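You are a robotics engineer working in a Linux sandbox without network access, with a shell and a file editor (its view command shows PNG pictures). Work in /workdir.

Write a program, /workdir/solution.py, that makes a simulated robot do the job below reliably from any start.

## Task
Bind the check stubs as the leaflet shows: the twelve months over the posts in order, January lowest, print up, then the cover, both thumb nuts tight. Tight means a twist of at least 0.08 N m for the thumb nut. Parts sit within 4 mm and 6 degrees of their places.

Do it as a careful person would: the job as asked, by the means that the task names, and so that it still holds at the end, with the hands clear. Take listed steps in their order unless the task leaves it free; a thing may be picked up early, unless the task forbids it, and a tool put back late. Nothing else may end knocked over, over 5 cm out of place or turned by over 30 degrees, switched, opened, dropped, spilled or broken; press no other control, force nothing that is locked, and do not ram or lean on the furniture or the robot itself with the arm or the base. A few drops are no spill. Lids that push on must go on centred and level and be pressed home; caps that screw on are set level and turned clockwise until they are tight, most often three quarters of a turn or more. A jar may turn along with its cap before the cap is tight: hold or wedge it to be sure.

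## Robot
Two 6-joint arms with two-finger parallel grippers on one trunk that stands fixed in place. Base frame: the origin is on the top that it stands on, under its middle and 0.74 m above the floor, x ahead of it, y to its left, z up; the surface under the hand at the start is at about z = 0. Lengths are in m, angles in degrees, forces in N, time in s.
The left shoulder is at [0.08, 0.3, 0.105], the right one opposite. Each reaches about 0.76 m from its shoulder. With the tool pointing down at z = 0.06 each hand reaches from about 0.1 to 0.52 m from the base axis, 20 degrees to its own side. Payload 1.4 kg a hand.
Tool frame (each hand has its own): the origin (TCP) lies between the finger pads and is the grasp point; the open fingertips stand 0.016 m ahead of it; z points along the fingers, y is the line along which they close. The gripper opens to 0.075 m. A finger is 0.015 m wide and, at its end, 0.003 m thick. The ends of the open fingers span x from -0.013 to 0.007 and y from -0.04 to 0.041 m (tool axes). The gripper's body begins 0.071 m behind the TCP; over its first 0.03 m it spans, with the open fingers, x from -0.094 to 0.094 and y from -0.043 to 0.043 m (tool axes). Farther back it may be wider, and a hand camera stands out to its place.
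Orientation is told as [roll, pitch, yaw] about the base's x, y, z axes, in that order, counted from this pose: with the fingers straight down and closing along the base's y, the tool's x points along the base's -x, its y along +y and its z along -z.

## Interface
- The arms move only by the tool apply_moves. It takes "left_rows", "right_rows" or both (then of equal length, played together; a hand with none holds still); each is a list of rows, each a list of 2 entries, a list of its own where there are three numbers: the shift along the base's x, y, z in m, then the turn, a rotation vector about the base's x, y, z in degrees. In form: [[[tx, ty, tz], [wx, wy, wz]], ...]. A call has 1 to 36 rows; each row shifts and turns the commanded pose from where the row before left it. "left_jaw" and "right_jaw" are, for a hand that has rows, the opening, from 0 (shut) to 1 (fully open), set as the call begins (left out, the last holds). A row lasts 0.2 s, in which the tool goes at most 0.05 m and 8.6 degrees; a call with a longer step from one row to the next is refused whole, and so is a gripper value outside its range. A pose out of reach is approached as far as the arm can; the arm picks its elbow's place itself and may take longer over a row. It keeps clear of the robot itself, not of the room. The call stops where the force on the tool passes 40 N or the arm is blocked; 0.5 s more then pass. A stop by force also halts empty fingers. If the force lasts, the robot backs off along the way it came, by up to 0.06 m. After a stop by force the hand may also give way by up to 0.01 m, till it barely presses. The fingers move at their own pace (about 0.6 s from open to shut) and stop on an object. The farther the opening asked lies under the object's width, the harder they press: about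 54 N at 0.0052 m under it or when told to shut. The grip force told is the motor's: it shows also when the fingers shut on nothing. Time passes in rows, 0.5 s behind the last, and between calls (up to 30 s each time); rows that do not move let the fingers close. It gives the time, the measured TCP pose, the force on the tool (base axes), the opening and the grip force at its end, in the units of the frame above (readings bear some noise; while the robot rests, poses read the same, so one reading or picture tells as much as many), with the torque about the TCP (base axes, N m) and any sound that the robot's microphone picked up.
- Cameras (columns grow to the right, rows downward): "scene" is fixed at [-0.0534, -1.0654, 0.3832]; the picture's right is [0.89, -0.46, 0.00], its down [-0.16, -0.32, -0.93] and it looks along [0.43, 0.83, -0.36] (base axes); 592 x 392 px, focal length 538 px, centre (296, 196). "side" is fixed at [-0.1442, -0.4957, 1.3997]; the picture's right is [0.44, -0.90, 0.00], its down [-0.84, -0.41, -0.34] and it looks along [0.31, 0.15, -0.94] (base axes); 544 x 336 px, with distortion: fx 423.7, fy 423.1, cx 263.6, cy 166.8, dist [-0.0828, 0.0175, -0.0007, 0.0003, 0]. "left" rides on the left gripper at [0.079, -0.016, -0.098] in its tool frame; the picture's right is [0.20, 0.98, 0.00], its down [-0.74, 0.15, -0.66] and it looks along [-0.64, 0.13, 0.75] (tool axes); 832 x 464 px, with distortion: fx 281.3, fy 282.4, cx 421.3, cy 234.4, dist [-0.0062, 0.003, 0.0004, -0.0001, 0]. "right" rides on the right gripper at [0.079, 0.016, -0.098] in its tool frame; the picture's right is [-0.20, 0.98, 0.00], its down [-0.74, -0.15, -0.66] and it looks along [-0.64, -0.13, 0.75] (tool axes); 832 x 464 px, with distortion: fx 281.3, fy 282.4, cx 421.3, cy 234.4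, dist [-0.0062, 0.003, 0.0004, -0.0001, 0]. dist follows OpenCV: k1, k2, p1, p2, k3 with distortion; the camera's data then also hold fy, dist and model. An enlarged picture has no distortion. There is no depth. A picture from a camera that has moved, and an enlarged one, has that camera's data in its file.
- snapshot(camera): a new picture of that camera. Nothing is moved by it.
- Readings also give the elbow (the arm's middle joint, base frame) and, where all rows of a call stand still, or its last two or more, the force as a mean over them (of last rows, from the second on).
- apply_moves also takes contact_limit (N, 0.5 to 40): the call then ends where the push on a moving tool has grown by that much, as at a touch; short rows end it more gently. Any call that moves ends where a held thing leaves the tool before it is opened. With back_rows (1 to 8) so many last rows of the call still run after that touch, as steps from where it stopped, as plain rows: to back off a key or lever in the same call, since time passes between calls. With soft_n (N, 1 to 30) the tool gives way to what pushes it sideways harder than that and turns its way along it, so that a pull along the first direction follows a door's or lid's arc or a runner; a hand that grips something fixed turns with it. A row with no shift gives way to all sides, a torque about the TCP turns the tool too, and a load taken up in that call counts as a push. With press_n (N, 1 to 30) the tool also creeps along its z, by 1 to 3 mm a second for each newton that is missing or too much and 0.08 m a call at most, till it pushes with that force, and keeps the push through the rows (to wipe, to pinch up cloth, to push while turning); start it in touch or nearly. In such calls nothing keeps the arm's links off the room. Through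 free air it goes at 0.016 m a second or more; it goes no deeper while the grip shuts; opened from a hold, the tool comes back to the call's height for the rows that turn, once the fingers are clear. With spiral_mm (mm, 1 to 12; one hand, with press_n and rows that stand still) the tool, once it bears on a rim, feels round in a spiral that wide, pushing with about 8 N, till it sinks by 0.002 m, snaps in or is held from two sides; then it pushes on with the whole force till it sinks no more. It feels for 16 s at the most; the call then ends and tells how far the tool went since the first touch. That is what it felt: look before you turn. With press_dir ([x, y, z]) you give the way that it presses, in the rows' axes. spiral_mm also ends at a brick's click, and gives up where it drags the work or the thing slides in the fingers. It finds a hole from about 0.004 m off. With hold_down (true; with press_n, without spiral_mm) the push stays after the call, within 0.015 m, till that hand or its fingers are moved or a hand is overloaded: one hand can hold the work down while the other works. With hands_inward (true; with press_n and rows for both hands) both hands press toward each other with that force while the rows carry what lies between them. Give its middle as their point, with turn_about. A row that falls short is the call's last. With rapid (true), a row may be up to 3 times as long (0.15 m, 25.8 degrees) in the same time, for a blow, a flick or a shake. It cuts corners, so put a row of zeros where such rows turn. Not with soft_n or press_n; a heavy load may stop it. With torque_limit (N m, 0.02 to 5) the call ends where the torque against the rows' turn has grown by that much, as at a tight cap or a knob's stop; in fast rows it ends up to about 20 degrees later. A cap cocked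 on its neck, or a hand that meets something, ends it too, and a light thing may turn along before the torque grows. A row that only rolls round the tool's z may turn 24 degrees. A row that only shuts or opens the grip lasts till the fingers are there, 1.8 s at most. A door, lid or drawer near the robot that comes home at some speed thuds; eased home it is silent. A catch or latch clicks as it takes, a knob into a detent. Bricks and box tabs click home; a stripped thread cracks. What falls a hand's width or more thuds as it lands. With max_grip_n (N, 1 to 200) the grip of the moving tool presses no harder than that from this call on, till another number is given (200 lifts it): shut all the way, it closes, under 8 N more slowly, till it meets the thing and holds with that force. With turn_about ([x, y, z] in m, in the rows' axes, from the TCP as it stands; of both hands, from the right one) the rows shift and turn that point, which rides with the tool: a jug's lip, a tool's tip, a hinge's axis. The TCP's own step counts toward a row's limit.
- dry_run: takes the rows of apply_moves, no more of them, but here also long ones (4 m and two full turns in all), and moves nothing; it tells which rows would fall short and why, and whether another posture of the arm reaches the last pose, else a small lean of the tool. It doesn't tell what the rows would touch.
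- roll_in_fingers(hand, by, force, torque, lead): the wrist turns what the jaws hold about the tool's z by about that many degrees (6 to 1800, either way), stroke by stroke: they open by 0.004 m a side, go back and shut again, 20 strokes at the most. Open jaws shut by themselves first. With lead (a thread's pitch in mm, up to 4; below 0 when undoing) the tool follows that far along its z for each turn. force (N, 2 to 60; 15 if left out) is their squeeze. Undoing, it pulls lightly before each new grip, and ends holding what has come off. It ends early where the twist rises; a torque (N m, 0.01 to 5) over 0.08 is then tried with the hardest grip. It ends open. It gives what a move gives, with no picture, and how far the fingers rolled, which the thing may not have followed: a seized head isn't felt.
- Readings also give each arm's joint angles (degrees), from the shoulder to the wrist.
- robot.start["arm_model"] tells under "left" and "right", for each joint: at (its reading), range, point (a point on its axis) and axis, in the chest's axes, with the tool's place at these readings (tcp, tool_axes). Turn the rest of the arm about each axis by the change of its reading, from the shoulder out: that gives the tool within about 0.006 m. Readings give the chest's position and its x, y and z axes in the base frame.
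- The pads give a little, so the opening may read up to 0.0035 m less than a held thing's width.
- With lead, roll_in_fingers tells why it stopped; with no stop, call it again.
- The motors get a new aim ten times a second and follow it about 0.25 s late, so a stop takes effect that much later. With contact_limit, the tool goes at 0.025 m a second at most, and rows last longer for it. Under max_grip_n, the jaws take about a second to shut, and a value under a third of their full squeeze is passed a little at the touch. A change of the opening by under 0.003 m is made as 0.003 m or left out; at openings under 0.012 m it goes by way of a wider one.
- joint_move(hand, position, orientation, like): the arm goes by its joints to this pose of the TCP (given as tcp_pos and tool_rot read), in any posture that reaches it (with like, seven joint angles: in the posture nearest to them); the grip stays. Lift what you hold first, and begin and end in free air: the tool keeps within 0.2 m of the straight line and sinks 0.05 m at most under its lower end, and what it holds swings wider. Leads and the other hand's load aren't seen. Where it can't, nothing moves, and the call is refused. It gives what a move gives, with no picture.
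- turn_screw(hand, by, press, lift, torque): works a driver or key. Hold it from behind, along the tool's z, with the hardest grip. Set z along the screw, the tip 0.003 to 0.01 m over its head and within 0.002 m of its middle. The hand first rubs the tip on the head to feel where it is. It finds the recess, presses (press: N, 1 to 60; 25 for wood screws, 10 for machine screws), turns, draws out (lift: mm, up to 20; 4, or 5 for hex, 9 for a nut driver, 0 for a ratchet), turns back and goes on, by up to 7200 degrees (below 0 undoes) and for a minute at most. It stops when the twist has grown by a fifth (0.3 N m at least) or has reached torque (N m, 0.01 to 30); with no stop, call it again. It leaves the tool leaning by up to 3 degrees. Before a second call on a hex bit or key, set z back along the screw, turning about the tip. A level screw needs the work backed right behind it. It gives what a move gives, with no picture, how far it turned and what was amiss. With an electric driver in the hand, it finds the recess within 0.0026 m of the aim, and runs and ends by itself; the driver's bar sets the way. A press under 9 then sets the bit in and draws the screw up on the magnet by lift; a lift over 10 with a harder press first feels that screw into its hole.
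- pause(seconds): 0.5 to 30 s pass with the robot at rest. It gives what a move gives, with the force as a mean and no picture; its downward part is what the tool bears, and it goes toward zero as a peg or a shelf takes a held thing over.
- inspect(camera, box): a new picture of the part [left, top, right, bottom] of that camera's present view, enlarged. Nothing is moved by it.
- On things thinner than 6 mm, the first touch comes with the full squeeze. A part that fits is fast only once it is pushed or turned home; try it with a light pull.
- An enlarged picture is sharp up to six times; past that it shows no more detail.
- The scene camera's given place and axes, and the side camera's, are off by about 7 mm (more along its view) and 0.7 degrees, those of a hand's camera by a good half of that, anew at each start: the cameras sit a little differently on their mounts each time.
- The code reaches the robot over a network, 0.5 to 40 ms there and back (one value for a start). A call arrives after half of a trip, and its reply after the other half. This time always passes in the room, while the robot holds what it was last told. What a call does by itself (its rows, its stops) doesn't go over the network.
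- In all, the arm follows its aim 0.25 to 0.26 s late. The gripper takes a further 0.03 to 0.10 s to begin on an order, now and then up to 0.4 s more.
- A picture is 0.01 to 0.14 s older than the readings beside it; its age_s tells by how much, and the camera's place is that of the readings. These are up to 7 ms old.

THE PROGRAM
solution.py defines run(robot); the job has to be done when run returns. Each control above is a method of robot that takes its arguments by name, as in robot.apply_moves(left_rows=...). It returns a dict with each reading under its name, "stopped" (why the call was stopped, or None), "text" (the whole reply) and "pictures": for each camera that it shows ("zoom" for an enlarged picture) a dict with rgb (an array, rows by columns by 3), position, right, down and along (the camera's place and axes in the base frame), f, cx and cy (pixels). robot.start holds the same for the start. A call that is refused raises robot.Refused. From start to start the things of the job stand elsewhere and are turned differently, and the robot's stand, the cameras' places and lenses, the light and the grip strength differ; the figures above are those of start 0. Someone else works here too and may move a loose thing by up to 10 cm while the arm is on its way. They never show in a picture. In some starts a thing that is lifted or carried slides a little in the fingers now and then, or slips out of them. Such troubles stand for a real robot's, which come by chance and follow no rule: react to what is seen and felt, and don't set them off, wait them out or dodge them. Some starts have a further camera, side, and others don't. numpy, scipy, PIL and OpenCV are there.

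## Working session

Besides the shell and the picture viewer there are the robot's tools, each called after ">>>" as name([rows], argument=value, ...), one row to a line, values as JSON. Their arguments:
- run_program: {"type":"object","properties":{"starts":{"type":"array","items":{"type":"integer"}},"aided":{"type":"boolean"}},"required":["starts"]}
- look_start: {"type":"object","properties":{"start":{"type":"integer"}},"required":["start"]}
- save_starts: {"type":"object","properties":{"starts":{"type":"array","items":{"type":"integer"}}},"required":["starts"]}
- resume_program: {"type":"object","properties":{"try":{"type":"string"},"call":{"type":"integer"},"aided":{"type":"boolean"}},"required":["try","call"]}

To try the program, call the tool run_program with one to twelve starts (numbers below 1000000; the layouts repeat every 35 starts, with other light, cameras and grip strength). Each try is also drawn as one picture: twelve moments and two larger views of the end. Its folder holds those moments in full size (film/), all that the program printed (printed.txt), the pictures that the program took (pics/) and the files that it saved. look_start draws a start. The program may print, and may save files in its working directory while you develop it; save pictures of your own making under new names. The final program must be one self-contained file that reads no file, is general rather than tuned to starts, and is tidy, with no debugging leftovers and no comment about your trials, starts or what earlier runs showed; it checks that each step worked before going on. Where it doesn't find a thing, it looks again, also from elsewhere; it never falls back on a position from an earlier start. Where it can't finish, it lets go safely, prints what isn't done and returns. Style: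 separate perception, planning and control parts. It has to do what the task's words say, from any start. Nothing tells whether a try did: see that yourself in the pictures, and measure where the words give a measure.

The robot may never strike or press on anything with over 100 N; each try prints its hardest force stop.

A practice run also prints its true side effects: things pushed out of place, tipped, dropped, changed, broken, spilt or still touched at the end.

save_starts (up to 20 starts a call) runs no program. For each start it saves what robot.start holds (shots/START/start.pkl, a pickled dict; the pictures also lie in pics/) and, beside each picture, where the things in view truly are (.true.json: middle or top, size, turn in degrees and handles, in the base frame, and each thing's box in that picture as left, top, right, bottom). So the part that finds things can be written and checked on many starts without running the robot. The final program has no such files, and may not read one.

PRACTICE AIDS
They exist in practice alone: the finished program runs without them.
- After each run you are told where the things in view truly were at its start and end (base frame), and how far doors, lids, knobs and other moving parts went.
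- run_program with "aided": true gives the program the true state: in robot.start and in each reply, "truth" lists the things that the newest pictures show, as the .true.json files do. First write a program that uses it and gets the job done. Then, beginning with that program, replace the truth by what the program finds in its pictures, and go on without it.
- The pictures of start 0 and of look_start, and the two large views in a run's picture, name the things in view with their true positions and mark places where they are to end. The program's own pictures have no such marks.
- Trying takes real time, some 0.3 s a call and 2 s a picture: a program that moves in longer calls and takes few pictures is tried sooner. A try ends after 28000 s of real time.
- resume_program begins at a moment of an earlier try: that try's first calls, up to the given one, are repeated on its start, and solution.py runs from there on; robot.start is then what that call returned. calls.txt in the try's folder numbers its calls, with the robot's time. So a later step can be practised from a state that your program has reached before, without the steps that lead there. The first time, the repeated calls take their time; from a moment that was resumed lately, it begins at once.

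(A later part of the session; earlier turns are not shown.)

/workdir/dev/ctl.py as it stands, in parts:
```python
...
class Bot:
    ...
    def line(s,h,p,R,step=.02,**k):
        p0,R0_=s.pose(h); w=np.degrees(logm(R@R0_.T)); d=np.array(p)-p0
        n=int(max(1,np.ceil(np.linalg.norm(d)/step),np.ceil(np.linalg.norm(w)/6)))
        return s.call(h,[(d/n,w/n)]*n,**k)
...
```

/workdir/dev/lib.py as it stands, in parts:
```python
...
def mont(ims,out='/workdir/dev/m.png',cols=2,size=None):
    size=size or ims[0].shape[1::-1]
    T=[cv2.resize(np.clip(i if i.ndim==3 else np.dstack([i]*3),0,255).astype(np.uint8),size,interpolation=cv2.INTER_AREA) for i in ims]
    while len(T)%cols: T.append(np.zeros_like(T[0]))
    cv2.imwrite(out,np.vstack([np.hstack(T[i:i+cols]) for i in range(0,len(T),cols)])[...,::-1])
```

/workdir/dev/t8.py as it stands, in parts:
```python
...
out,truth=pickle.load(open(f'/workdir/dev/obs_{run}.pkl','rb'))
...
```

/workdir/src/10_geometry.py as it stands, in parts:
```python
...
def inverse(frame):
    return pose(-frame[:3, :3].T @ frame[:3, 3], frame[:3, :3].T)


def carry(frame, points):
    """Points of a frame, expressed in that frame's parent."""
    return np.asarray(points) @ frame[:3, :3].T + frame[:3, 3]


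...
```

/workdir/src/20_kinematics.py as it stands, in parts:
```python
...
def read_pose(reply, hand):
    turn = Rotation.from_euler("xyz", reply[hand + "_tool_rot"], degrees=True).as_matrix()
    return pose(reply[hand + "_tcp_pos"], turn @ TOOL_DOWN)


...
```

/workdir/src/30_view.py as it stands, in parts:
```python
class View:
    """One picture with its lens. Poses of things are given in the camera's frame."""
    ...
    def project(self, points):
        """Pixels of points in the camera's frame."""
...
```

```bash
cd /workdir; cat src/30_view.py src/32_edges.py src/34_leaves.py src/36_print.py
```

```text
class View:
    """One picture with its lens. Poses of things are given in the camera's frame."""

    def __init__(self, picture):
        self.rgb = np.asarray(picture["rgb"], np.float32)
        self.height, self.width = self.rgb.shape[:2]
        self.focal = np.array([picture["f"], picture.get("fy", picture["f"])], float)
        self.centre = np.array([picture["cx"], picture["cy"]], float)
        self.dist = np.asarray(picture.get("dist", np.zeros(5)), float)
        axes = np.column_stack([picture["right"], picture["down"], picture["along"]])
        self.told = pose(picture["position"], Rotation.from_matrix(axes).as_matrix())
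        self.hidden = np.zeros((self.height, self.width), np.uint8)

    def project(self, points):
        """Pixels of points in the camera's frame."""
        points = np.asarray(points, float)
        depth = np.maximum(points[..., 2], 1e-3)
        x, y = points[..., 0] / depth, points[..., 1] / depth
        k1, k2, p1, p2, k3 = self.dist
        r2 = np.minimum(x * x + y * y, 4.0)
        gain = 1 + r2 * (k1 + r2 * (k2 + r2 * k3))
        bent = np.stack([x * gain + 2 * p1 * x * y + p2 * (r2 + 2 * x * x),
                         y * gain + 2 * p2 * x * y + p1 * (r2 + 2 * y * y)], -1)
        return bent * self.focal + self.centre - PIXEL_MIDDLE

    def rays(self, pixels):
        """Unit directions, in the camera's frame, of the given pixels."""
        pixels = np.asarray(pixels, float)
        rays = np.ones(pixels.shape[:-1] + (3,))
        rays[..., :2] = (pixels - self.centre) / self.focal
        for _ in range(4):
            rays[..., :2] += (pixels - self.project(rays)) / self.focal
        return rays / np.linalg.norm(rays, axis=-1, keepdims=True)

    def sample(self, pixels, image=None):
        """Colours at a two-dimensional array of pixels."""
        image = self.rgb if image is None else image
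        return cv2.remap(image, np.asarray(pixels, np.float32), None, cv2.INTER_LINEAR,
                         borderMode=cv2.BORDER_REPLICATE)

    def shows(self, pixels, margin=1):
        """Which pixels lie in the picture and are not known to be covered."""
        u, v = pixels[..., 0], pixels[..., 1]
        inside = (u >= margin) & (v >= margin) & (u < self.width - margin) & (v < self.height - margin)
        rows = np.clip(v, 0, self.height - 1).astype(int)
        columns = np.clip(u, 0, self.width - 1).astype(int)
        return inside & (self.hidden[rows, columns] == 0)

    def face(self, frame, size, step):
        """The plane z = 0 of a frame seen square-on (x to the right, y up), and where it shows."""
        x = np.arange(-size[0] / 2 + step / 2, size[0] / 2, step)
        y = np.arange(size[1] / 2 - step / 2, -size[1] / 2, -step)
        grid = np.stack([*np.meshgrid(x, y), np.zeros((len(y), len(x)))], -1)
        points = carry(frame, grid)
        pixels = self.project(points)
        return self.sample(pixels), self.shows(pixels) & (points[..., 2] > 0.01)
@dataclass
class Outline:
    """Points on the edges of a model, with the directions across (outward) and along the edge."""
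    points: np.ndarray
    outward: np.ndarray
    along: np.ndarray

    def __add__(self, other):
        return Outline(np.vstack([self.points, other.points]), np.vstack([self.outward, other.outward]),
                       np.vstack([self.along, other.along]))


def straight_edge(start, end, outward, spacing=2 * MM):
    start, end = np.asarray(start, float), np.asarray(end, float)
    count = max(2, int(norm(end - start) / spacing))
    along = (end - start) / norm(end - start)
    return Outline(np.linspace(start, end, count), np.tile(outward, (count, 1)), np.tile(along, (count, 1)))


def rectangle_edge(size, middle=(0.0, 0.0, 0.0), corner=2.5 * MM):
    edges = []
    for out, half_out, run, half_run in ((X, size[0] / 2, Y, size[1] / 2), (Y, size[1] / 2, X, size[0] / 2)):
        for side in (-1, 1):
            foot = np.asarray(middle) + side * half_out * out
            edges.append(straight_edge(foot - run * (half_run - corner), foot + run * (half_run - corner), side * out))
    return edges[0] + edges[1] + edges[2] + edges[3]


def circle_edge(middle, radius, sense=1, count=20):
    angle = np.arange(count) * 2 * math.pi / count
    radial = np.column_stack([np.cos(angle), np.sin(angle), np.zeros(count)])
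    return Outline(middle + radius * radial, sense * radial, np.cross(Z, radial))


@dataclass
class Edges:
    """Model points, the pixels at which their edges were seen, and the edges' normals."""
    points: np.ndarray
    pixels: np.ndarray
    normals: np.ndarray
    sought: int

    def __add__(self, other):
        return Edges(np.vstack([self.points, other.points]), np.vstack([self.pixels, other.pixels]),
                     np.vstack([self.normals, other.normals]), self.sought + other.sought)

    def misses(self, view, frame):
        return ((view.project(carry(frame, self.points)) - self.pixels) * self.normals).sum(1)


def edge_normals(view, outline, frame):
    """Pixels of an outline, its outward normals in the picture and the pixels per metre across it."""
    pixels = view.project(carry(frame, outline.points))
    run = view.project(carry(frame, outline.points + 0.1 * MM * outline.along)) - pixels
    out = view.project(carry(frame, outline.points + 0.1 * MM * outline.outward)) - pixels
    normals = run[:, ::-1] * [1, -1] / (np.linalg.norm(run, axis=1, keepdims=True) + 1e-12)
    across = (normals * out).sum(1)
    return pixels, normals * np.sign(across)[:, None], np.abs(across) / (0.1 * MM)


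def peak_offset(values, index):
    """Offset of the true peak from the sample `index` of each row."""
    rows = np.arange(len(values))
    before, at, after = (values[rows, index + k] for k in (-1, 0, 1))
    return np.clip(0.5 * (before - after) / np.minimum(before - 2 * at + after, -1e-9), -1, 1)


def find_edges(view, outline, frame, reach, inside=None, least=7.0):
    """Looks up to `reach` pixels across each edge for the step away from the colour `inside`."""
    pixels, normals, _ = edge_normals(view, outline, frame)
    pitch = max(0.5, reach / 16)
    offsets = np.arange(-int(reach / pitch) - 4, int(reach / pitch) + 5) * pitch
    seen = view.shows(pixels + normals * 2) & view.shows(pixels - normals * 2)
    seen &= carry(frame, outline.points)[:, 2] > 0.02
    if not seen.any():
        return Edges(np.zeros((0, 3)), np.zeros((0, 2)), np.zeros((0, 2)), 0)
    points, pixels, normals = outline.points[seen], pixels[seen], normals[seen]
    lines = pixels[:, None] + normals[:, None] * offsets[None, :, None]
    run = normals[:, None, ::-1] * [1, -1]
    colours = sum(view.sample(lines + run * k) for k in (-0.8, 0.0, 0.8)) / 3
    slope = np.linalg.norm(ndimage.gaussian_filter1d(colours, 1.2, axis=1, order=1, mode="nearest"), axis=2)
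    if inside is None:
        score = np.sqrt(slope[:, 3:-3])
    else:
        apart = np.linalg.norm(colours - inside, axis=2)
        unlike = apart / (apart + 0.2 * norm(inside) + 10)
        score = (unlike[:, 6:] - unlike[:, :-6]) * np.sqrt(slope[:, 3:-3])
    is_peak = (slope[:, 3:-3] >= slope[:, 2:-4]) & (slope[:, 3:-3] >= slope[:, 4:-2])
    score = score * is_peak * np.exp(-0.4 * (offsets[3:-3] / reach) ** 2)
    best = score.argmax(1) + 3
    found = pixels + normals * (offsets[best] + pitch * peak_offset(slope, best))[:, None]
    good = (score.max(1) > 0) & (slope[np.arange(len(best)), best] * 4 > least) & view.shows(found)
    return Edges(points[good], found[good], normals[good], int(seen.sum()))


def edge_slopes(view, edges, frame):
    """How each edge's miss changes with a nudge of the frame."""
    x, y, z = carry(frame, edges.points).T
    nx, ny = (edges.normals * view.focal).T
    shift = np.column_stack([nx / z, ny / z, -(nx * x + ny * y) / z ** 2]) @ frame[:3, :3]
    return np.hstack([shift, np.cross(edges.points, shift)])


@dataclass
class Fit:
    """A pose in the camera's frame, its information matrix and the share of edges that agree."""
    frame: np.ndarray
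    information: np.ndarray
    support: float
    count: int


def fit_pose(view, edges, frame, expected, stiffness, tolerance):
    """Robust least squares on the edges, held towards the pose `expected` by `stiffness`."""
    information, misses = np.zeros((6, 6)), np.zeros(0)
    for _ in range(6 if len(edges.points) else 0):
        misses = edges.misses(view, frame)
        weights = 1 / (1 + (misses / tolerance) ** 2) ** 2 / max(tolerance, 0.8) ** 2
        slopes = edge_slopes(view, edges, frame)
        information = slopes.T @ (slopes * weights[:, None])
        pull = stiffness @ difference(frame, expected) - slopes.T @ (weights * misses)
        frame = nudge(frame, np.linalg.solve(information + stiffness, pull))
    agree = int((np.abs(misses) < max(tolerance, 0.7)).sum())
    return Fit(frame, information, agree / max(edges.sought, 1), agree)


def stiffness_of(shift, turn):
    """Information matrix of a pose that is known to `shift` metres and `turn` radians."""
    return np.diag(np.r_[np.broadcast_to(shift, 3), np.broadcast_to(turn, 3)] ** -2.0)


def narrowing(view, frame, slack):
    """Search widths in pixels, from `slack` metres at the frame's distance down to the finest."""
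    reach = slack * view.focal[0] / max(frame[2, 3], 0.05)
    widths = []
    while reach > 2.0:
        widths.append(reach)
        reach *= 0.55
    return widths + [2.0, 1.5]
def leaf_outline(name):
    rims = circle_edge(HOLES[0], HOLE_RADIUS, -1) + circle_edge(HOLES[1], HOLE_RADIUS, -1)
    return rectangle_edge(leaf_size(name)) + rims


def face_colour(view, frame):
    """The colour of the blank strip between a leaf's holes."""
    strip, shown = view.face(frame @ pose((0, 16 * MM, 0)), (52 * MM, 10 * MM), 2 * MM)
    return np.median(strip[shown], axis=0) if shown.sum() > 5 else None


def fit_leaf(view, name, frame, slack, stiffness):
    """Fits a leaf's outline and holes, beginning at `frame`, which may be `slack` metres off."""
    outline, expected = leaf_outline(name), frame
    fit = Fit(frame, np.zeros((6, 6)), 0.0, 0)
    for reach in narrowing(view, frame, slack):
        edges = find_edges(view, outline, fit.frame, reach, face_colour(view, fit.frame))
        fit = fit_pose(view, edges, fit.frame, expected, stiffness, max(0.6, 0.45 * reach))
    return fit


class PlanView:
    """A picture laid out on a level plane, as seen from straight above."""
    STEP = 1 * MM

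    def __init__(self, view, camera, height, middle=(0.27, 0.0), size=(0.70, 1.50)):
        self.frame = pose((middle[0], middle[1], height))
        self.size = np.array(size)
        self.rgb, self.shown = view.face(inverse(camera) @ self.frame, size, self.STEP)
        rows, columns = np.indices(self.shown.shape)
        rays = self.place(np.stack([columns, rows], -1)) - camera[:3, 3]
        self.shown &= -rays[..., 2] > 0.42 * np.linalg.norm(rays, axis=-1)

    def place(self, pixels):
        pixels = np.asarray(pixels, float)
        flat = ((pixels + 0.5) * self.STEP - self.size / 2) * [1, -1]
        return np.concatenate([flat, np.zeros(pixels.shape[:-1] + (1,))], -1) + self.frame[:3, 3]

    def pixel(self, points):
        flat = (np.asarray(points) - self.frame[:3, 3])[..., :2] * [1, -1]
        return (flat + self.size / 2) / self.STEP - 0.5


def dark_spots(plan):
    """Round dark spots of a hole's size that have an even, brighter surround."""
    light = np.log(plan.rgb.mean(2) + 12)
    response = cv2.GaussianBlur(light, (0, 0), 5.0) - cv2.GaussianBlur(light, (0, 0), 2.2)
    peaks = (response == cv2.dilate(response, np.ones((7, 7)))) & (response > 0.06) & plan.shown
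    spots = np.argwhere(peaks)[:, ::-1].astype(np.float32)
    if not len(spots):
        return spots
    angle = np.arange(16) * math.pi / 8
    ring = spots[:, None] + 7.0 * np.column_stack([np.cos(angle), np.sin(angle)]).astype(np.float32)
    smooth = cv2.GaussianBlur(light, (0, 0), 1.0)
    around = np.sort(cv2.remap(smooth, ring, None, cv2.INTER_LINEAR), axis=1)
    middle = cv2.remap(smooth, spots[:, None], None, cv2.INTER_LINEAR)[:, 0]
    depth = around[:, 8] - middle
    return spots[(depth > 0.2) & (around[:, 1] - middle > 0.55 * depth) & (around[:, 14] - around[:, 8] < 0.5 * depth)]


def leaf_guesses(view, camera, plan):
    """Poses, in the camera's frame, of leaves whose holes two dark spots could be."""
    places = plan.place(dark_spots(plan))
    span = HOLES[1, 0] - HOLES[0, 0]
    for left in places:
        for right in places:
            apart = norm(right - left)
            if not 0.8 * span < apart < 1.25 * span:
                continue
            middle = camera[:3, 3] + ((left + right) / 2 - camera[:3, 3]) * span / apart
            frame = flat_pose(*middle, math.atan2(right[1] - left[1], right[0] - left[0]))
            guess = inverse(camera) @ frame @ pose(-HOLES.mean(0))
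            if looks_printed(view, guess):
                yield guess


def looks_printed(view, frame):
    """Whether the face is blank between the holes and has print below them."""
    face, shown = view.face(frame, (80 * MM, 44 * MM), 1 * MM)
    if shown.mean() < 0.7:
        return False
    light = np.log(face.mean(2) + 12)
    blank, printed = light[2:13, 14:66].std(), light[16:34, 14:66].std()
    return blank < 0.13 and printed > 2 * blank and printed > 0.08
# Widths of the bold capitals on the pads, in thousandths of the type size.
LETTER_WIDTHS = {"E": 667, "F": 611, "G": 778, "I": 278, "J": 556, "L": 611, "M": 833, "O": 778,
                 "P": 667, "S": 667, "T": 611, "V": 667, "Y": 667}
KERNING = {"AY": -92, "LY": -92, "RY": -37, "TO": -18}
PRINT_STEP = 0.5 * MM
PRINT_BAND = (96 * MM, 19 * MM)
PRINT_MIDDLE = (0.0, -2 * MM, 0.0)
QUARTER_HUES = (208.0, 102.0, 50.0, 352.0)


@functools.cache
def word_picture(word):
    """The word as it is printed: centred, as large as fits, ink = 1."""
    widths = [LETTER_WIDTHS.get(letter, 722) for letter in word]
    steps = [width + KERNING.get(word[i:i + 2], 0) for i, width in enumerate(widths)]
    scale = 8 * min(0.090 / sum(steps), 0.0235 / 1000) / PRINT_STEP
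    shape = [8 * round(length / PRINT_STEP) for length in PRINT_BAND]
    sheet = np.zeros(shape[::-1], np.float32)
    left, height = (shape[0] - scale * sum(steps)) / 2, round(700 * scale)
    for letter, width, step in zip(word, widths, steps):
        glyph = np.zeros((160, 160), np.uint8)
        cv2.putText(glyph, letter, (20, 130), cv2.FONT_HERSHEY_SIMPLEX, 4, 255, 20)
        x, y, w, h = cv2.boundingRect(glyph)
        bearing = 15 if letter in "AJTVY" else 55
        glyph = cv2.resize(glyph[y:y + h, x:x + w], (round((width - 2 * bearing) * scale), height))
        top, start = (shape[1] - height) // 2, round(left + bearing * scale)
        sheet[top:top + height, start:start + glyph.shape[1]] += glyph / 255
        left += step * scale
    small = cv2.resize(np.minimum(sheet, 1), None, fx=1 / 8, fy=1 / 8, interpolation=cv2.INTER_AREA)
    return cv2.GaussianBlur(small, (0, 0), 1.2)


def month_scores(view, frame):
    """How well the print and the colour of a pad agree with each month."""
    band, shown = view.face(frame @ pose(PRINT_MIDDLE), np.add(PRINT_BAND, 2 * MM), PRINT_STEP)
    colour = face_colour(view, frame)
    if shown.mean() < 0.8 or colour is None:
        return np.zeros(len(MONTHS))
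    light = cv2.GaussianBlur(band.mean(2), (0, 0), 0.8)
    paper = cv2.blur(cv2.dilate(light, np.ones((19, 19))), (19, 19))
    ink = np.where(shown, 1 - light / (paper + 1), 0).astype(np.float32)
    scores = np.array([cv2.matchTemplate(ink, word_picture(month), cv2.TM_CCOEFF_NORMED).max() for month in MONTHS])
    hue = cv2.cvtColor(colour.reshape(1, 1, 3) / 255, cv2.COLOR_RGB2HSV)[0, 0, 0]
    off_colour = np.abs(wrap((np.repeat(QUARTER_HUES, 3) - hue) * DEG)) > 45 * DEG
    return scores - 0.2 * off_colour
```

```bash
cd /workdir; cat dev/lib.py dev/mont.py dev/ctl.py dev/kin.py dev/layouts.py; cat solution.py
```

```text
import glob,sys,pickle
for _f in sorted(glob.glob('/workdir/src/*.py')): exec(compile(open(_f).read(),_f,'exec'))
np.set_printoptions(suppress=True,linewidth=170,precision=4)
def mont(ims,out='/workdir/dev/m.png',cols=2,size=None):
    size=size or ims[0].shape[1::-1]
    T=[cv2.resize(np.clip(i if i.ndim==3 else np.dstack([i]*3),0,255).astype(np.uint8),size,interpolation=cv2.INTER_AREA) for i in ims]
    while len(T)%cols: T.append(np.zeros_like(T[0]))
    cv2.imwrite(out,np.vstack([np.hstack(T[i:i+cols]) for i in range(0,len(T),cols)])[...,::-1])
import sys,pickle,cv2,numpy as np
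def mont(ims,out,cols=2,size=(832,464)):
    T=[cv2.resize(i,size,interpolation=cv2.INTER_AREA) for i in ims]
    while len(T)%cols: T.append(np.zeros_like(T[0]))
    cv2.imwrite(out,np.vstack([np.hstack(T[i:i+cols]) for i in range(0,len(T),cols)])[...,::-1])
if __name__=='__main__':
    L=pickle.load(open(sys.argv[1]+'/log.pkl','rb'))
    if len(sys.argv)==2: print([(i,l['tag']) for i,l in enumerate(L)])
    else: mont([L[int(i)]['pic']['rgb'] for i in sys.argv[2:]],'/workdir/dev/m.png')
import numpy as np, pickle, time
from kin import *
class Bot:
    def __init__(s,robot):
        s.r=robot; s.st=robot.start; s.log=[]
        s.kin={h:Kin(pickle.load(open('/workdir/shots/13/start.pkl','rb')),h) for h in('left','right')}
        s.last=robot.start
    def q(s,h): return np.radians(np.array(s.last[h+'_joint angles'])[J])
    def pose(s,h): return np.array(s.last[h+'_tcp_pos']),rot(s.last[h+'_tool_rot'])
    def call(s,h,rows,jaw=None,tag='',**k):
        a={h+'_rows':[[list(map(float,d)),list(map(float,w))] for d,w in rows]}
        if jaw is not None: a[h+'_jaw']=jaw
        r=s.r.apply_moves(**a,**k); s.take(h,r,tag); return r
    def take(s,h,r,tag=''):
        s.last=r
        print(tag,r['clock'],r[h+'_tcp_pos'],r[h+'_tool_rot'],'F',r[h+'_wrist_force'],'T',r[h+'_torque'],'w',r[h+'_width'],r[h+'_grasp_force'],r['stopped'] or '',[l for l in r['text'].split('\n') if 'reach' in l or 'sound' in l or 'heard' in l] or '')
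    def rows(s,poses):
        out=[]
        for (p,R),(p2,R2) in zip(poses,poses[1:]): out.append((p2-p,np.degrees(logm(R2@R.T))))
        return out
    def goq(s,h,q,**k):
        q0=s.q(h); kin=s.kin[h]
        for n in range(1,200):
            rows=s.rows([kin.fk(q0+(q-q0)*i/n) for i in range(n+1)])
            if max(np.linalg.norm(d) for d,w in rows)<.035 and max(np.linalg.norm(w) for d,w in rows)<8: break
        for i in range(0,len(rows),36): r=s.call(h,rows[i:i+36],**k)
        return r
    def line(s,h,p,R,step=.02,**k):
        p0,R0_=s.pose(h); w=np.degrees(logm(R@R0_.T)); d=np.array(p)-p0
        n=int(max(1,np.ceil(np.linalg.norm(d)/step),np.ceil(np.linalg.norm(w)/6)))
        return s.call(h,[(d/n,w/n)]*n,**k)
    def go(s,h,p,R,**k):
        kin=s.kin[h]; q,ok=kin.ik(np.array(p),R,s.q(h))
        if not ok or kin.margin(q).min()<1: q,ok=kin.ik(np.array(p),R)
        if not ok or kin.margin(q).min()<1: print('unreachable',p,kin.margin(q).round(0)); return None
        return s.goq(h,q,**k)
    def snap(s,cam,tag='',box=None):
        r=s.r.snapshot(camera=cam) if box is None else s.r.inspect(camera=cam,box=[int(b) for b in box])
        pic=list(r['pictures'].values())[0]
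        s.log.append(dict(tag=tag,cam=cam,pic=pic,read={k:v for k,v in s.last.items() if k not in('pictures','text','truth')},truth=r.get('truth'),box=box))
        return pic
    def save(s): pickle.dump(s.log,open('log.pkl','wb'))
def tool(yaw,alpha=0):
    """yaw about base z; alpha>0 leans the body away from the camera"""
    return expm(np.array([0,0,np.radians(yaw)]))@expm(np.array([0,np.radians(alpha),0]))@R0
def project(pic,P):
    d=np.atleast_2d(P)-pic['position']; z=d@pic['along']
    return np.c_[pic['cx']+pic['f']*(d@pic['right'])/z,pic['cy']+pic.get('fy',pic['f'])*(d@pic['down'])/z]
import numpy as np, pickle
from scipy.spatial.transform import Rotation as Ro
R0=np.diag([-1.,1,-1])
def rot(rpy): return Ro.from_euler('xyz',rpy,degrees=True).as_matrix()@R0
def expm(w):
    t=np.linalg.norm(w)
    if t<1e-12: return np.eye(3)
    k=w/t; K=np.array([[0,-k[2],k[1]],[k[2],0,-k[0]],[-k[1],k[0],0]])
    return np.eye(3)+np.sin(t)*K+(1-np.cos(t))*K@K
def logm(R): return Ro.from_matrix(R).as_rotvec()
J=[0,1,3,4,5,6]
class Kin:
    def __init__(s,start,hand):
        m=start['arm_model'][hand]; c=np.array(start['chest position'])
        s.q0=np.radians(np.array(m['at'])[J]); s.lim=np.radians(np.array(m['range'])[J])
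        s.pt=np.array(m['point'])[J]+c; s.ax=np.array(m['axis'])[J]; s.ax/=np.linalg.norm(s.ax,axis=1)[:,None]
        s.p0=np.array(m['tcp'])+c; s.R0=Ro.from_matrix(np.array(m['tool_axes']).T).as_matrix()
    def fk(s,q,jac=False):
        R=np.eye(3);p=np.zeros(3);A=[];P=[]
        for i in range(6):
            A.append(R@s.ax[i]);P.append(R@s.pt[i]+p)
            E=expm(s.ax[i]*(q[i]-s.q0[i])); p=p+R@(s.pt[i]-E@s.pt[i]); R=R@E
        t=R@s.p0+p
        if jac:
            A=np.array(A);P=np.array(P)
            return t,R@s.R0,np.vstack([np.cross(A,t-P).T,A.T]),P,A
        return t,R@s.R0
    def ik(s,p,R,q=None):
        q=s.q0.copy() if q is None else q.copy()
        for i in range(60):
            t,Rr,Jm,_,_=s.fk(q,True)
            e=np.r_[p-t,logm(R@Rr.T)]
            if np.abs(e).max()<1e-6: break
            W=np.diag([1,1,1,.2,.2,.2]); A=W@Jm
            d=np.linalg.solve(A.T@A+1e-5*np.eye(6),A.T@W@e); d*=min(1,.4/np.abs(d).max()); q+=d
        return q,np.abs(e).max()<1e-4
    def margin(s,q): return np.degrees(np.minimum(q-s.lim[:,0],s.lim[:,1]-q))
if __name__=='__main__':
    st=pickle.load(open('/workdir/shots/13/start.pkl','rb')); k=Kin(st,'right')
    for tag,r in pickle.load(open('/workdir/runs/004_start13/log.pkl','rb')):
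        if 'right_tcp_pos' in r:
            p,R=k.fk(np.radians(np.array(r['right_joint angles'])[J])); print(tag,((p-r['right_tcp_pos'])*1e3).round(1),np.degrees(logm(R@rot(r['right_tool_rot']).T)).round(2))
    print('max z, tool down; rows r, cols tool yaw rel. to radial')
    for r in np.arange(.1,.56,.03):
        out=[]
        for yaw in(0,30,60,90,110):
            zs=[]
            for z in np.arange(0,.25,.005):
                q,ok=k.ik(np.array([.06+r,-.3,z]),rot([0,0,yaw]))
                if ok and k.margin(q).min()>0: zs.append(z)
            out.append('%.3f-%.3f'%(min(zs),max(zs)) if zs else '     -     ')
        print('%.2f'%r,out)
import json,glob,pickle,os
import numpy as np
def truth(s):
    d={}
    for f in glob.glob(f'shots/{s}/pics/*.true.json'):
        for t in json.load(open(f))['things']:
            k=t['name']
            if k=='thumb nut': k='nut %.3f'%t['centre'][0]+'%.3f'%t['centre'][1]
            d[k]=t
    return d
if __name__=='__main__':
  for s in range(35):
    d=truth(s)
    st=pickle.load(open(f'shots/{s}/start.pkl','rb'))
    f=d.get('stub file')
    c=d.get('stub file cover')
    print(s,len(d),list(st['pictures']),f and (f['centre'],f['size'],f['yaw'],f['foot_top_z']),c and (c['centre'],c['yaw'],c['size']),[d[k]['size'] for k in d if 'january' in k], st['pictures']['right']['f'], st['pictures']['right']['rgb'].shape, st['pictures']['scene']['position'])
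import sys,io,contextlib; sys.path.insert(0,'/workdir/dev')
from ctl import *
def run(robot):
  with contextlib.redirect_stdout(io.StringIO()):
    b=Bot(robot); z=[(np.zeros(3),np.zeros(3))]*4
    for h,y in(('right',-.6),('left',.45)):
        b.go(h,[.3,y*.8,.15],tool(0,0)); b.go(h,[.2,y,.12],tool(-70 if y<0 else 60,0))
        for w in(1,.7,.4,.15):
            b.call(h,z,jaw=w); b.call(h,z); b.snap(h,'w'); b.snap(h,'wz',[280,140,600,318])
    b.save()
```

View /workdir/start0/pics/000_side.png

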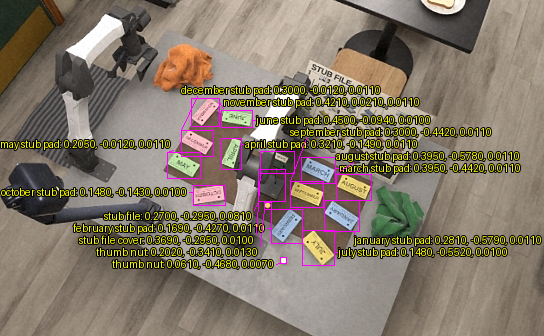

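```bash
cd /workdir; python dev/mont.py runs/007_start13; python dev/mont.py runs/007_start13 0 1 4 5; cat dev/t11.py; cat shots/13/pics/000_side.true.json 2>/dev/null | head -c 1500; ls shots/13/pics
```

```text
[(0, 'w'), (1, 'wz'), (2, 'w'), (3, 'wz'), (4, 'w'), (5, 'wz'), (6, 'w'), (7, 'wz'), (8, 'w'), (9, 'wz'), (10, 'w'), (11, 'wz'), (12, 'w'), (13, 'wz'), (14, 'w'), (15, 'wz')]
from lib import *
import os; os.chdir('/workdir')
from layouts import truth
st=pickle.load(open('/workdir/shots/13/start.pkl','rb'))
LK={h:Linkage(st,h) for h in('left','right')}
k=LK['right']; print(k.lengths,k.crank/DEG,k.hand,k.shoulder,LK['left'].hand,LK['left'].limits[0]/DEG)
L=pickle.load(open('/workdir/runs/005_start13/log.pkl','rb'))
for l in L[:3]: T=read_pose(l['read'],'right'); q=k.joints(T); print(q/DEG,l['read']['right_joint angles'],np.abs(k.forward(q)-T).max())
print(LK['left'].joints(read_pose(st,'left'))/DEG,st['left_joint angles'])
def grip(s,al,roll=0,u=0): # tool in leaf frame
    R=turns(0,roll)@turns(2,0 if s>0 else math.pi)@turns(1,al)@TOOL_DOWN
    return pose(np.array([u,0,-.008])-R@[0,0,.016],R)
AL=np.arange(-45,31,5)
for s in range(35):
    d=truth(s); f=d['stub file']; F=flat_pose(*f['centre'][:2],.155+.008+.010,f['yaw']*DEG)
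    opts=[]; txt=[]
    for h in LK:
        for sd in(1,-1):
            ok=[a for a in AL if max(LK[h].margin(LK[h].joints(F@pose((0,.014,-.01),turns(0,r*DEG))@pose((0,-.014,.01))@grip(sd,a*DEG))) for r in(-4,0,4))>2*DEG and LK[h].margin(LK[h].joints(F@pose((0,0,-.08))@grip(sd,a*DEG)))>2*DEG]
            opts+=[(h,sd,a) for a in ok]
            if ok: txt.append(f'{h[0]}{sd:+d}[{min(ok)},{max(ok)}]')
    ind=[];no=[]
    for n,t in d.items():
        if 'pad' not in n and 'cover' not in n: continue
        P=flat_pose(*t['centre'][:2],.016,t['yaw']*DEG)
        can=lambda h,sd,a: min(LK[h].margin(LK[h].joints(pose((0,0,z))@P@grip(sd,a*DEG))) for z in(0,.03))>2*DEG
        if not any(can(*o) for o in opts if o[2]>=-30):
            (ind if any(can(h,sd,a) for h in LK for sd in(1,-1) for a in AL) else no).append(n[:3])
    print(s,' '.join(txt),'| regrasp:',' '.join(ind),'| NONE:' if no else '',*no)
{"time_s": 0.0, "things": [{"name": "stub file", "centre": [0.32, -0.095, 0.081], "size": [0.13, 0.075, 0.149], "yaw": -90.0, "tilt": 0, "foot_top_z": [0.006, 0.155], "box": [263, 135, 320, 184]}, {"name": "january stub pad", "centre": [0.35, -0.378, 0.011], "size": [0.105, 0.052, 0.01], "yaw": -88.0, "tilt": 0, "foot_top_z": [0.006, 0.016], "box": [370, 111, 415, 141]}, {"name": "february stub pad", "centre": [0.234, -0.277, 0.011], "size": [0.105, 0.052, 0.01], "yaw": -10.0, "tilt": 0, "foot_top_z": [0.006, 0.016], "box": [357, 156, 384, 200]}, {"name": "march stub pad", "centre": [0.445, -0.242, 0.011], "size": [0.105, 0.052, 0.01], "yaw": -90.0, "tilt": 0, "foot_top_z": [0.006, 0.016], "box": [309, 93, 354, 120]}, {"name": "april stub pad", "centre": [0.35, 0.052, 0.011], "size": [0.105, 0.052, 0.01], "yaw": -86.0, "tilt": 0, "foot_top_z": [0.006, 0.016], "box": [208, 151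, 254, 184]}, {"name": "may stub pad", "centre": [0.115, 0.148, 0.005], "size": [0.105, 0.052, 0.01], "yaw": -83.0, "tilt": 0, "foot_top_z": [0.0, 0.01], "box": [191, 252, 240, 290]}, {"name": "june stub pad", "centre": [0.445, 0.052, 0.011], "size": [0.105, 0.052, 0.01], "yaw": -88.0, "tilt": 0, "foot_top_z": [0.006, 0.016], "box": [200, 118, 245, 149]}, {"name": "july stub pad", "centre": [0.215, -0.384, 0.011], "size": [0.105, 0.052, 0.01], "yaw": 95.0, "tilt": 0, "foot_top_z": [0.006, 0.016], "box": [389, 164, 412, 191]}, {"name": "august stub pad", "centre": [0.445, -0.378, 0.011], "size": [0.105, 0.000_left.json
000_left.png
000_left.true.json
000_right.json
000_right.png
000_right.true.json
000_scene.json
000_scene.png
000_scene.true.json
000_side.json
000_side.png
000_side.true.json
```

View /workdir/dev/m.png

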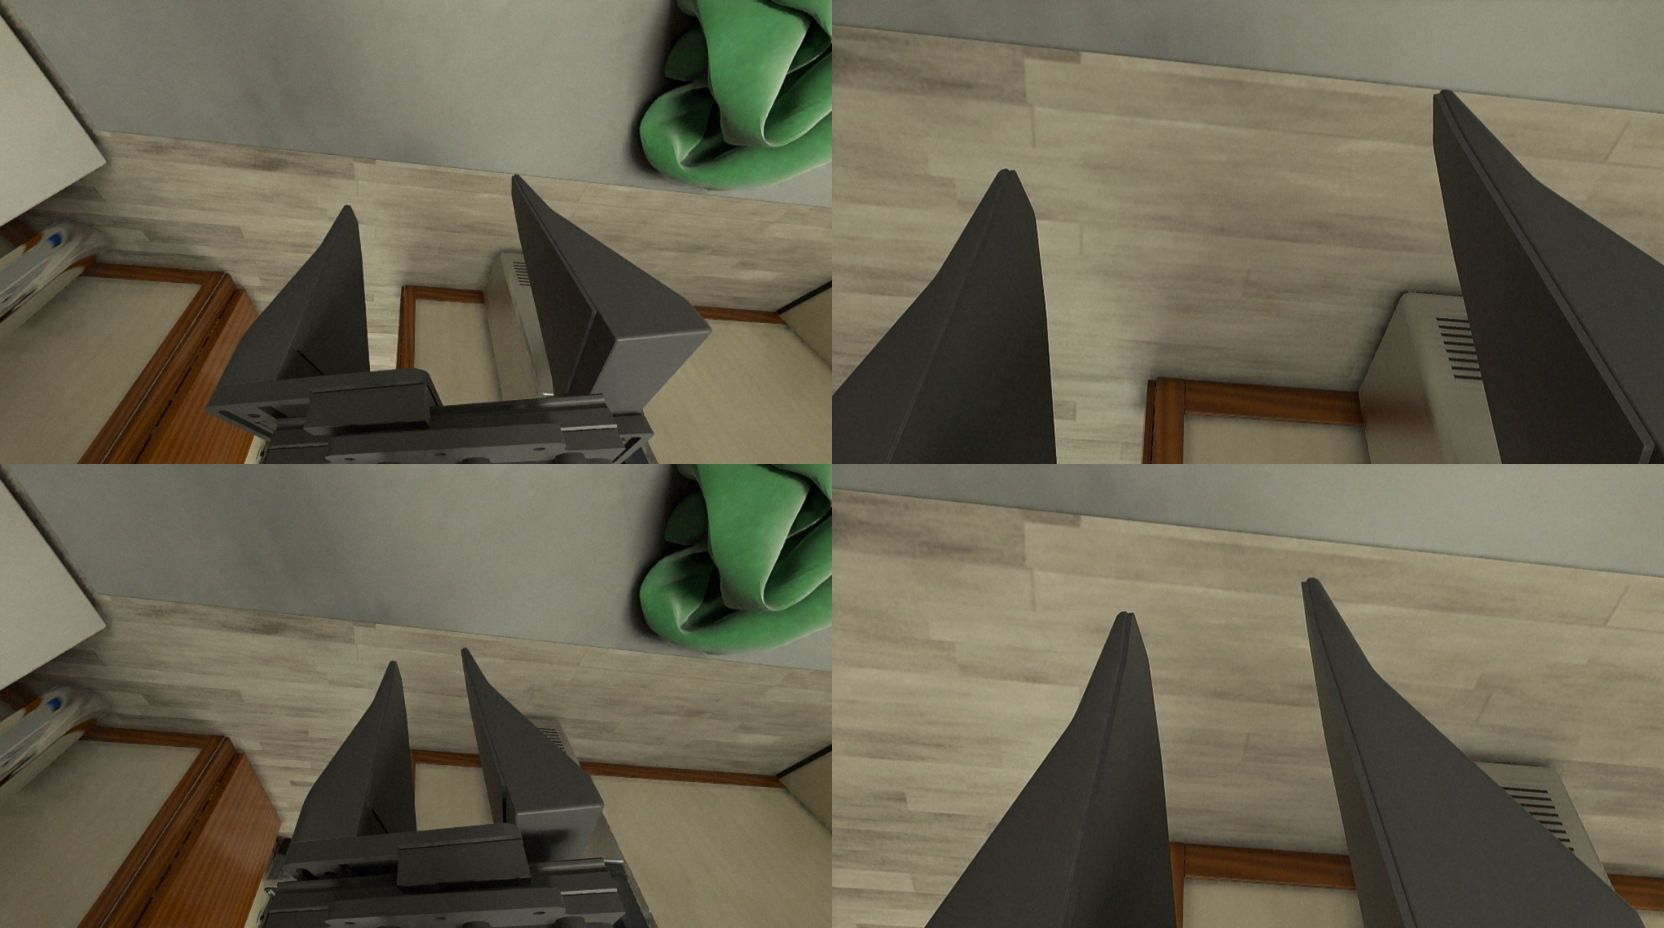

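```bash
cd /workdir; cat dev/t8.py dev/t9.py dev/t10.py; python - <<'E'
import sys; sys.path.insert(0,'dev')
from layouts import truth
for k,t in truth(13).items(): print(k,t['centre'],t['yaw'],t['tilt'])
E
```

```text
from lib import *
import sys
from kin import Kin,J,rot
from scipy.optimize import least_squares
run=sys.argv[1]
out,truth=pickle.load(open(f'/workdir/dev/obs_{run}.pkl','rb'))
out=[o for o in out if len(o['obs'])>=2]
for o in out:
    o['v']=View(dict(o['view'],rgb=np.zeros((2,2,3)))); o['C']=o['v'].told.copy(); o['e']={k:Edges(*x,0) for k,x in o['obs'].items()}
P0={m:flat_pose(*truth[m.lower()+' stub pad']['centre'][:2],truth[m.lower()+' stub pad']['foot_top_z'][1],truth[m.lower()+' stub pad']['yaw']*DEG) for m in MONTHS}
P=dict(P0); n=len(out)
for it in range(12):
    H=np.zeros((6*n+72,)*2); g=np.zeros(6*n+72); allm=[]
    for i,o in enumerate(out):
        for m,e in o['e'].items():
            k=MONTHS.index(m); F=inverse(o['C'])@P[m]; r=e.misses(o['v'],F); S=edge_slopes(o['v'],e,F)
            Fi=inverse(F); A=np.zeros((6,6)); A[:3,:3]=A[3:,3:]=Fi[:3,:3]; A[:3,3:]=skew(Fi[:3,3])@Fi[:3,:3]
            Jm=np.hstack([-S@A,S]); idx=np.r_[6*i:6*i+6,6*n+6*k:6*n+6*k+6]; H[np.ix_(idx,idx)]+=Jm.T@Jm; g[idx]-=Jm.T@r; allm.append(r)
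    for k,m in enumerate(MONTHS):
        K=stiffness_of([.0004,.0004,.00002],[1e-4,1e-4,.006]); idx=np.r_[6*n+6*k:6*n+6*k+6]; H[np.ix_(idx,idx)]+=K; g[idx]+=K@difference(P[m],P0[m])
    d=np.linalg.solve(H,g).reshape(-1,6)
    for i,o in enumerate(out): o['C']=nudge(o['C'],d[i])
    for k,m in enumerate(MONTHS): P[m]=nudge(P[m],d[n+k])
print('rms px',np.concatenate(allm).std(),'mean',np.concatenate(allm).mean())
kin=Kin(pickle.load(open('/workdir/shots/13/start.pkl','rb')),'right')
for o in out:
    o['q']=np.radians(np.array(o['read']['right_joint angles'])[J]); o['T']=pose(o['read']['right_tcp_pos'],rot(o['read']['right_tool_rot']))
M0=[inverse(o['T'])@o['v'].told for o in out]; M=pose(np.mean([m[:3,3] for m in M0],0),Rotation.from_matrix([m[:3,:3] for m in M0]).mean().as_matrix()); print(M)
for o in out:
    T=o['v'].told@inverse(M); o['qf']=kin.ik(T[:3,3],T[:3,:3],o['q'])[0]
pickle.dump(([dict(tag=o['tag'],C=o['C'],q=o['qf'],told=o['v'].told,F=o['read']['right_wrist_force']) for o in out],M,P),open(f'/workdir/dev/ba_{run}.pkl','wb'))
from lib import *
import sys
from kin import Kin,J,rot
from scipy.optimize import least_squares
run=sys.argv[1]
D,M,P=pickle.load(open(f'/workdir/dev/ba_{run}.pkl','rb'))
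kin=Kin(pickle.load(open('/workdir/shots/13/start.pkl','rb')),'right')
def grav(q):
    t,R,Jm,Pt,A=kin.fk(q,True)
    ms=[(1,(Pt[1]+Pt[2])/2,1.3),(2,(Pt[2]+Pt[3])/2,1.0),(3,Pt[4],.45),(4,Pt[5],.4),(5,t+R@[-.04,0,-.09],.6)]
    return np.array([sum(A[j]@np.cross(c-Pt[j],[0,0,-9.8*m]) for l,c,m in ms if l>=j) for j in range(6)])
for o in D: o['g']=grav(o['q'])
def res(x,mode):
    r=[]
    for o in D:
        q=o['q']+x[:6]
        if mode>=1: q=q+x[12:18]*o['g']
        if mode>=2: q=q+x[18:24]*np.tanh(o['g']/.05)
        if mode>=3: q=q+x[24:30]*(o['q']-np.radians([0,20,80,70,90,0]))
        p,R=kin.fk(q); C=pose(p,R)@nudge(M,x[6:12]); d=difference(C,o['C']); r.append(d*[1e3,1e3,1e3,300,300,300])
    return np.r_[np.ravel(r),x*1.0]
for mode in range(4):
    s=least_squares(res,np.zeros(30),args=(mode,),loss='soft_l1'); r=s.fun[:-30].reshape(-1,6)
    print(mode,'rms mm',r[:,:3].std(0),'deg',r[:,3:].std(0)/300/DEG); print('  off',s.x[:6]/DEG,'cam',s.x[6:9]*1e3,s.x[9:12]/DEG); print('  ',(s.x[12:]/DEG).round(2))
    if mode==1: x1=s.x
Mm=nudge(M,x1[6:12]); rows=[]
for o in D:
    T=o['C']@inverse(Mm); q=kin.ik(T[:3,3],T[:3,:3],o['q'])[0]; o['dq']=(q-o['q'])/DEG
W,Hh=300,200; tiles=[]
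for key in('g','q','i'):
  for j in range(6):
    im=np.full((Hh,W,3),255,np.uint8); x=np.array([o[key][j] for o in D]) if key!='i' else np.arange(len(D)); y=np.array([o['dq'][j] for o in D]); y0=np.median(y)
    for a,b,o in zip(x,y,D): cv2.circle(im,(int(10+280*(a-x.min())/(np.ptp(x)+1e-9)),int(100-(b-y0)*80)),2,{'rnd':(0,0,0),'fine':(255,0,0),'roll':(0,150,0)}.get(o['tag'],(0,0,255)),-1)
    cv2.putText(im,'j%d %s %.2f..%.2f y0 %.2f'%(j+1,key,x.min(),x.max(),y0),(5,12),0,.4,(0,0,0)); cv2.rectangle(im,(0,0),(W-1,Hh-1),(150,150,150)); tiles.append(im)
mont(tiles,cols=6)
from lib import *
import sys,copy
from kin import Kin,J,rot
from scipy.optimize import least_squares
run=sys.argv[1]
D,M,P=pickle.load(open(f'/workdir/dev/ba_{run}.pkl','rb'))
kin=Kin(pickle.load(open('/workdir/shots/13/start.pkl','rb')),'right')
def grav(q):
    t,R,Jm,Pt,A=kin.fk(q,True)
    ms=[(1,(Pt[1]+Pt[2])/2,1.3),(2,(Pt[2]+Pt[3])/2,1.0),(3,Pt[4],.45),(4,Pt[5],.4),(5,t+R@[-.04,0,-.09],.6)]
    return np.array([sum(A[j]@np.cross(c-Pt[j],[0,0,-9.8*m]) for l,c,m in ms if l>=j) for j in range(6)])
for o in D: o['g']=grav(o['q'])
fine=[o for o in D if o['tag']=='fine']
D=[o for o in D if o['tag']!='fine']+fine[::8]
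groups=dict(off=slice(0,6),cam=slice(6,12),flex=slice(12,18),play=slice(18,24),gain=slice(24,30),base=slice(30,33),btilt=slice(33,35),link=slice(35,37))
def cam(o,x):
    q=o['q']+x[:6]+x[12:18]*o['g']+x[18:24]*np.tanh(o['g']/.05)+x[24:30]*(o['q']-np.radians([0,20,80,70,90,0]))
    p,R,_,Pt,_=kin.fk(q,True); p=p+x[35]*(Pt[2]-Pt[1])+x[36]*(Pt[3]-Pt[2])
    return pose(x[30:33],rotation([x[33],x[34],0]))@pose(p,R)@nudge(M,x[6:12])
for use in(['base'],['base','flex'],['base','flex','play'],['base','flex','link'],['base','flex','btilt'],['base','flex','gain']):
    idx=np.concatenate([np.arange(37)[groups[g]] for g in['off','cam']+use])
    def res(y):
        x=np.zeros(37); x[idx]=y
        return np.r_[np.ravel([difference(cam(o,x),o['C'])*[1e3,1e3,1e3,300,300,300] for o in D]),y*10]
    s=least_squares(res,np.zeros(len(idx)),loss='soft_l1'); r=s.fun[:-len(idx)].reshape(-1,6); x=np.zeros(37); x[idx]=s.x
    print(use,'rms mm',r[:,:3].std(0).round(2),'deg',(r[:,3:].std(0)/300/DEG).round(2))
    print('   ',' '.join(g+str((x[groups[g]]*(1e3 if g in('base','link','cam') else 1/DEG)).round(2)) for g in['off','cam']+use))
    if use==['base','flex']: xb=x
print('fine moves: read step / true step (mm)')
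for a,b in zip(fine,fine[1:]): print(((cam(b,xb)-cam(a,xb))[:3,3]*1e3).round(1),((b['C']-a['C'])[:3,3]*1e3).round(1))
stub file [0.32, -0.095, 0.081] -90.0 0
january stub pad [0.35, -0.378, 0.011] -88.0 0
february stub pad [0.234, -0.277, 0.011] -10.0 0
march stub pad [0.445, -0.242, 0.011] -90.0 0
april stub pad [0.35, 0.052, 0.011] -86.0 0
may stub pad [0.115, 0.148, 0.005] -83.0 0
june stub pad [0.445, 0.052, 0.011] -88.0 0
july stub pad [0.215, -0.384, 0.011] 95.0 0
august stub pad [0.445, -0.378, 0.011] -90.0 0
september stub pad [0.35, -0.242, 0.011] -86.0 0
october stub pad [0.242, 0.13, 0.011] -113.0 0
november stub pad [0.445, 0.188, 0.011] -88.0 0
december stub pad [0.35, 0.188, 0.011] -93.0 0
stub file cover [0.445, -0.095, 0.01] -92.0 0
nut 0.211-0.172 [0.211, -0.172, 0.013] -175.0 0
nut 0.247-0.157 [0.247, -0.157, 0.013] -102.0 0
```

```bash
cd /workdir/dev; cat > t14.py <<'E'
from lib import *
L=pickle.load(open('/workdir/runs/007_start13/log.pkl','rb'))
ims=[]
for i in (1,7,9,15):
    l=L[i]; h=l['cam']; v=View(l['pic']); T=read_pose(l['read'],h); print(h,l['read'][h+'_width'],v.focal,v.centre); 
    M=inverse(T)@v.told
    im=np.clip((v.rgb/255)**.6*255*1.15,0,255).astype(np.uint8).copy()
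    w=l['read'][h+'_width']
    for s in(-1,1):
        for x in(-.013,0,.007):
            p=v.project(carry(inverse(M),[x,s*w/2,.016])); cv2.circle(im,tuple(int(round(a)) for a in p),2,(255,0,0),-1)
    for x in range(0,832,100): cv2.line(im,(x,0),(x,8),(0,0,255)); cv2.putText(im,str(x),(x+2,18),0,.4,(0,0,255))
    for y in range(0,461,100): cv2.line(im,(0,y),(8,y),(0,0,255)); cv2.putText(im,str(y),(10,y+4),0,.4,(0,0,255))
    ims.append(im)
mont(ims)
E
python t14.py
```

```text
right 0.075 [729. 729.] [367.1 244.5]
right 0.011 [729. 729.] [367.1 244.5]
left 0.075 [729. 729.] [367.1 244.5]
left 0.011 [729. 729.] [367.1 244.5]
```

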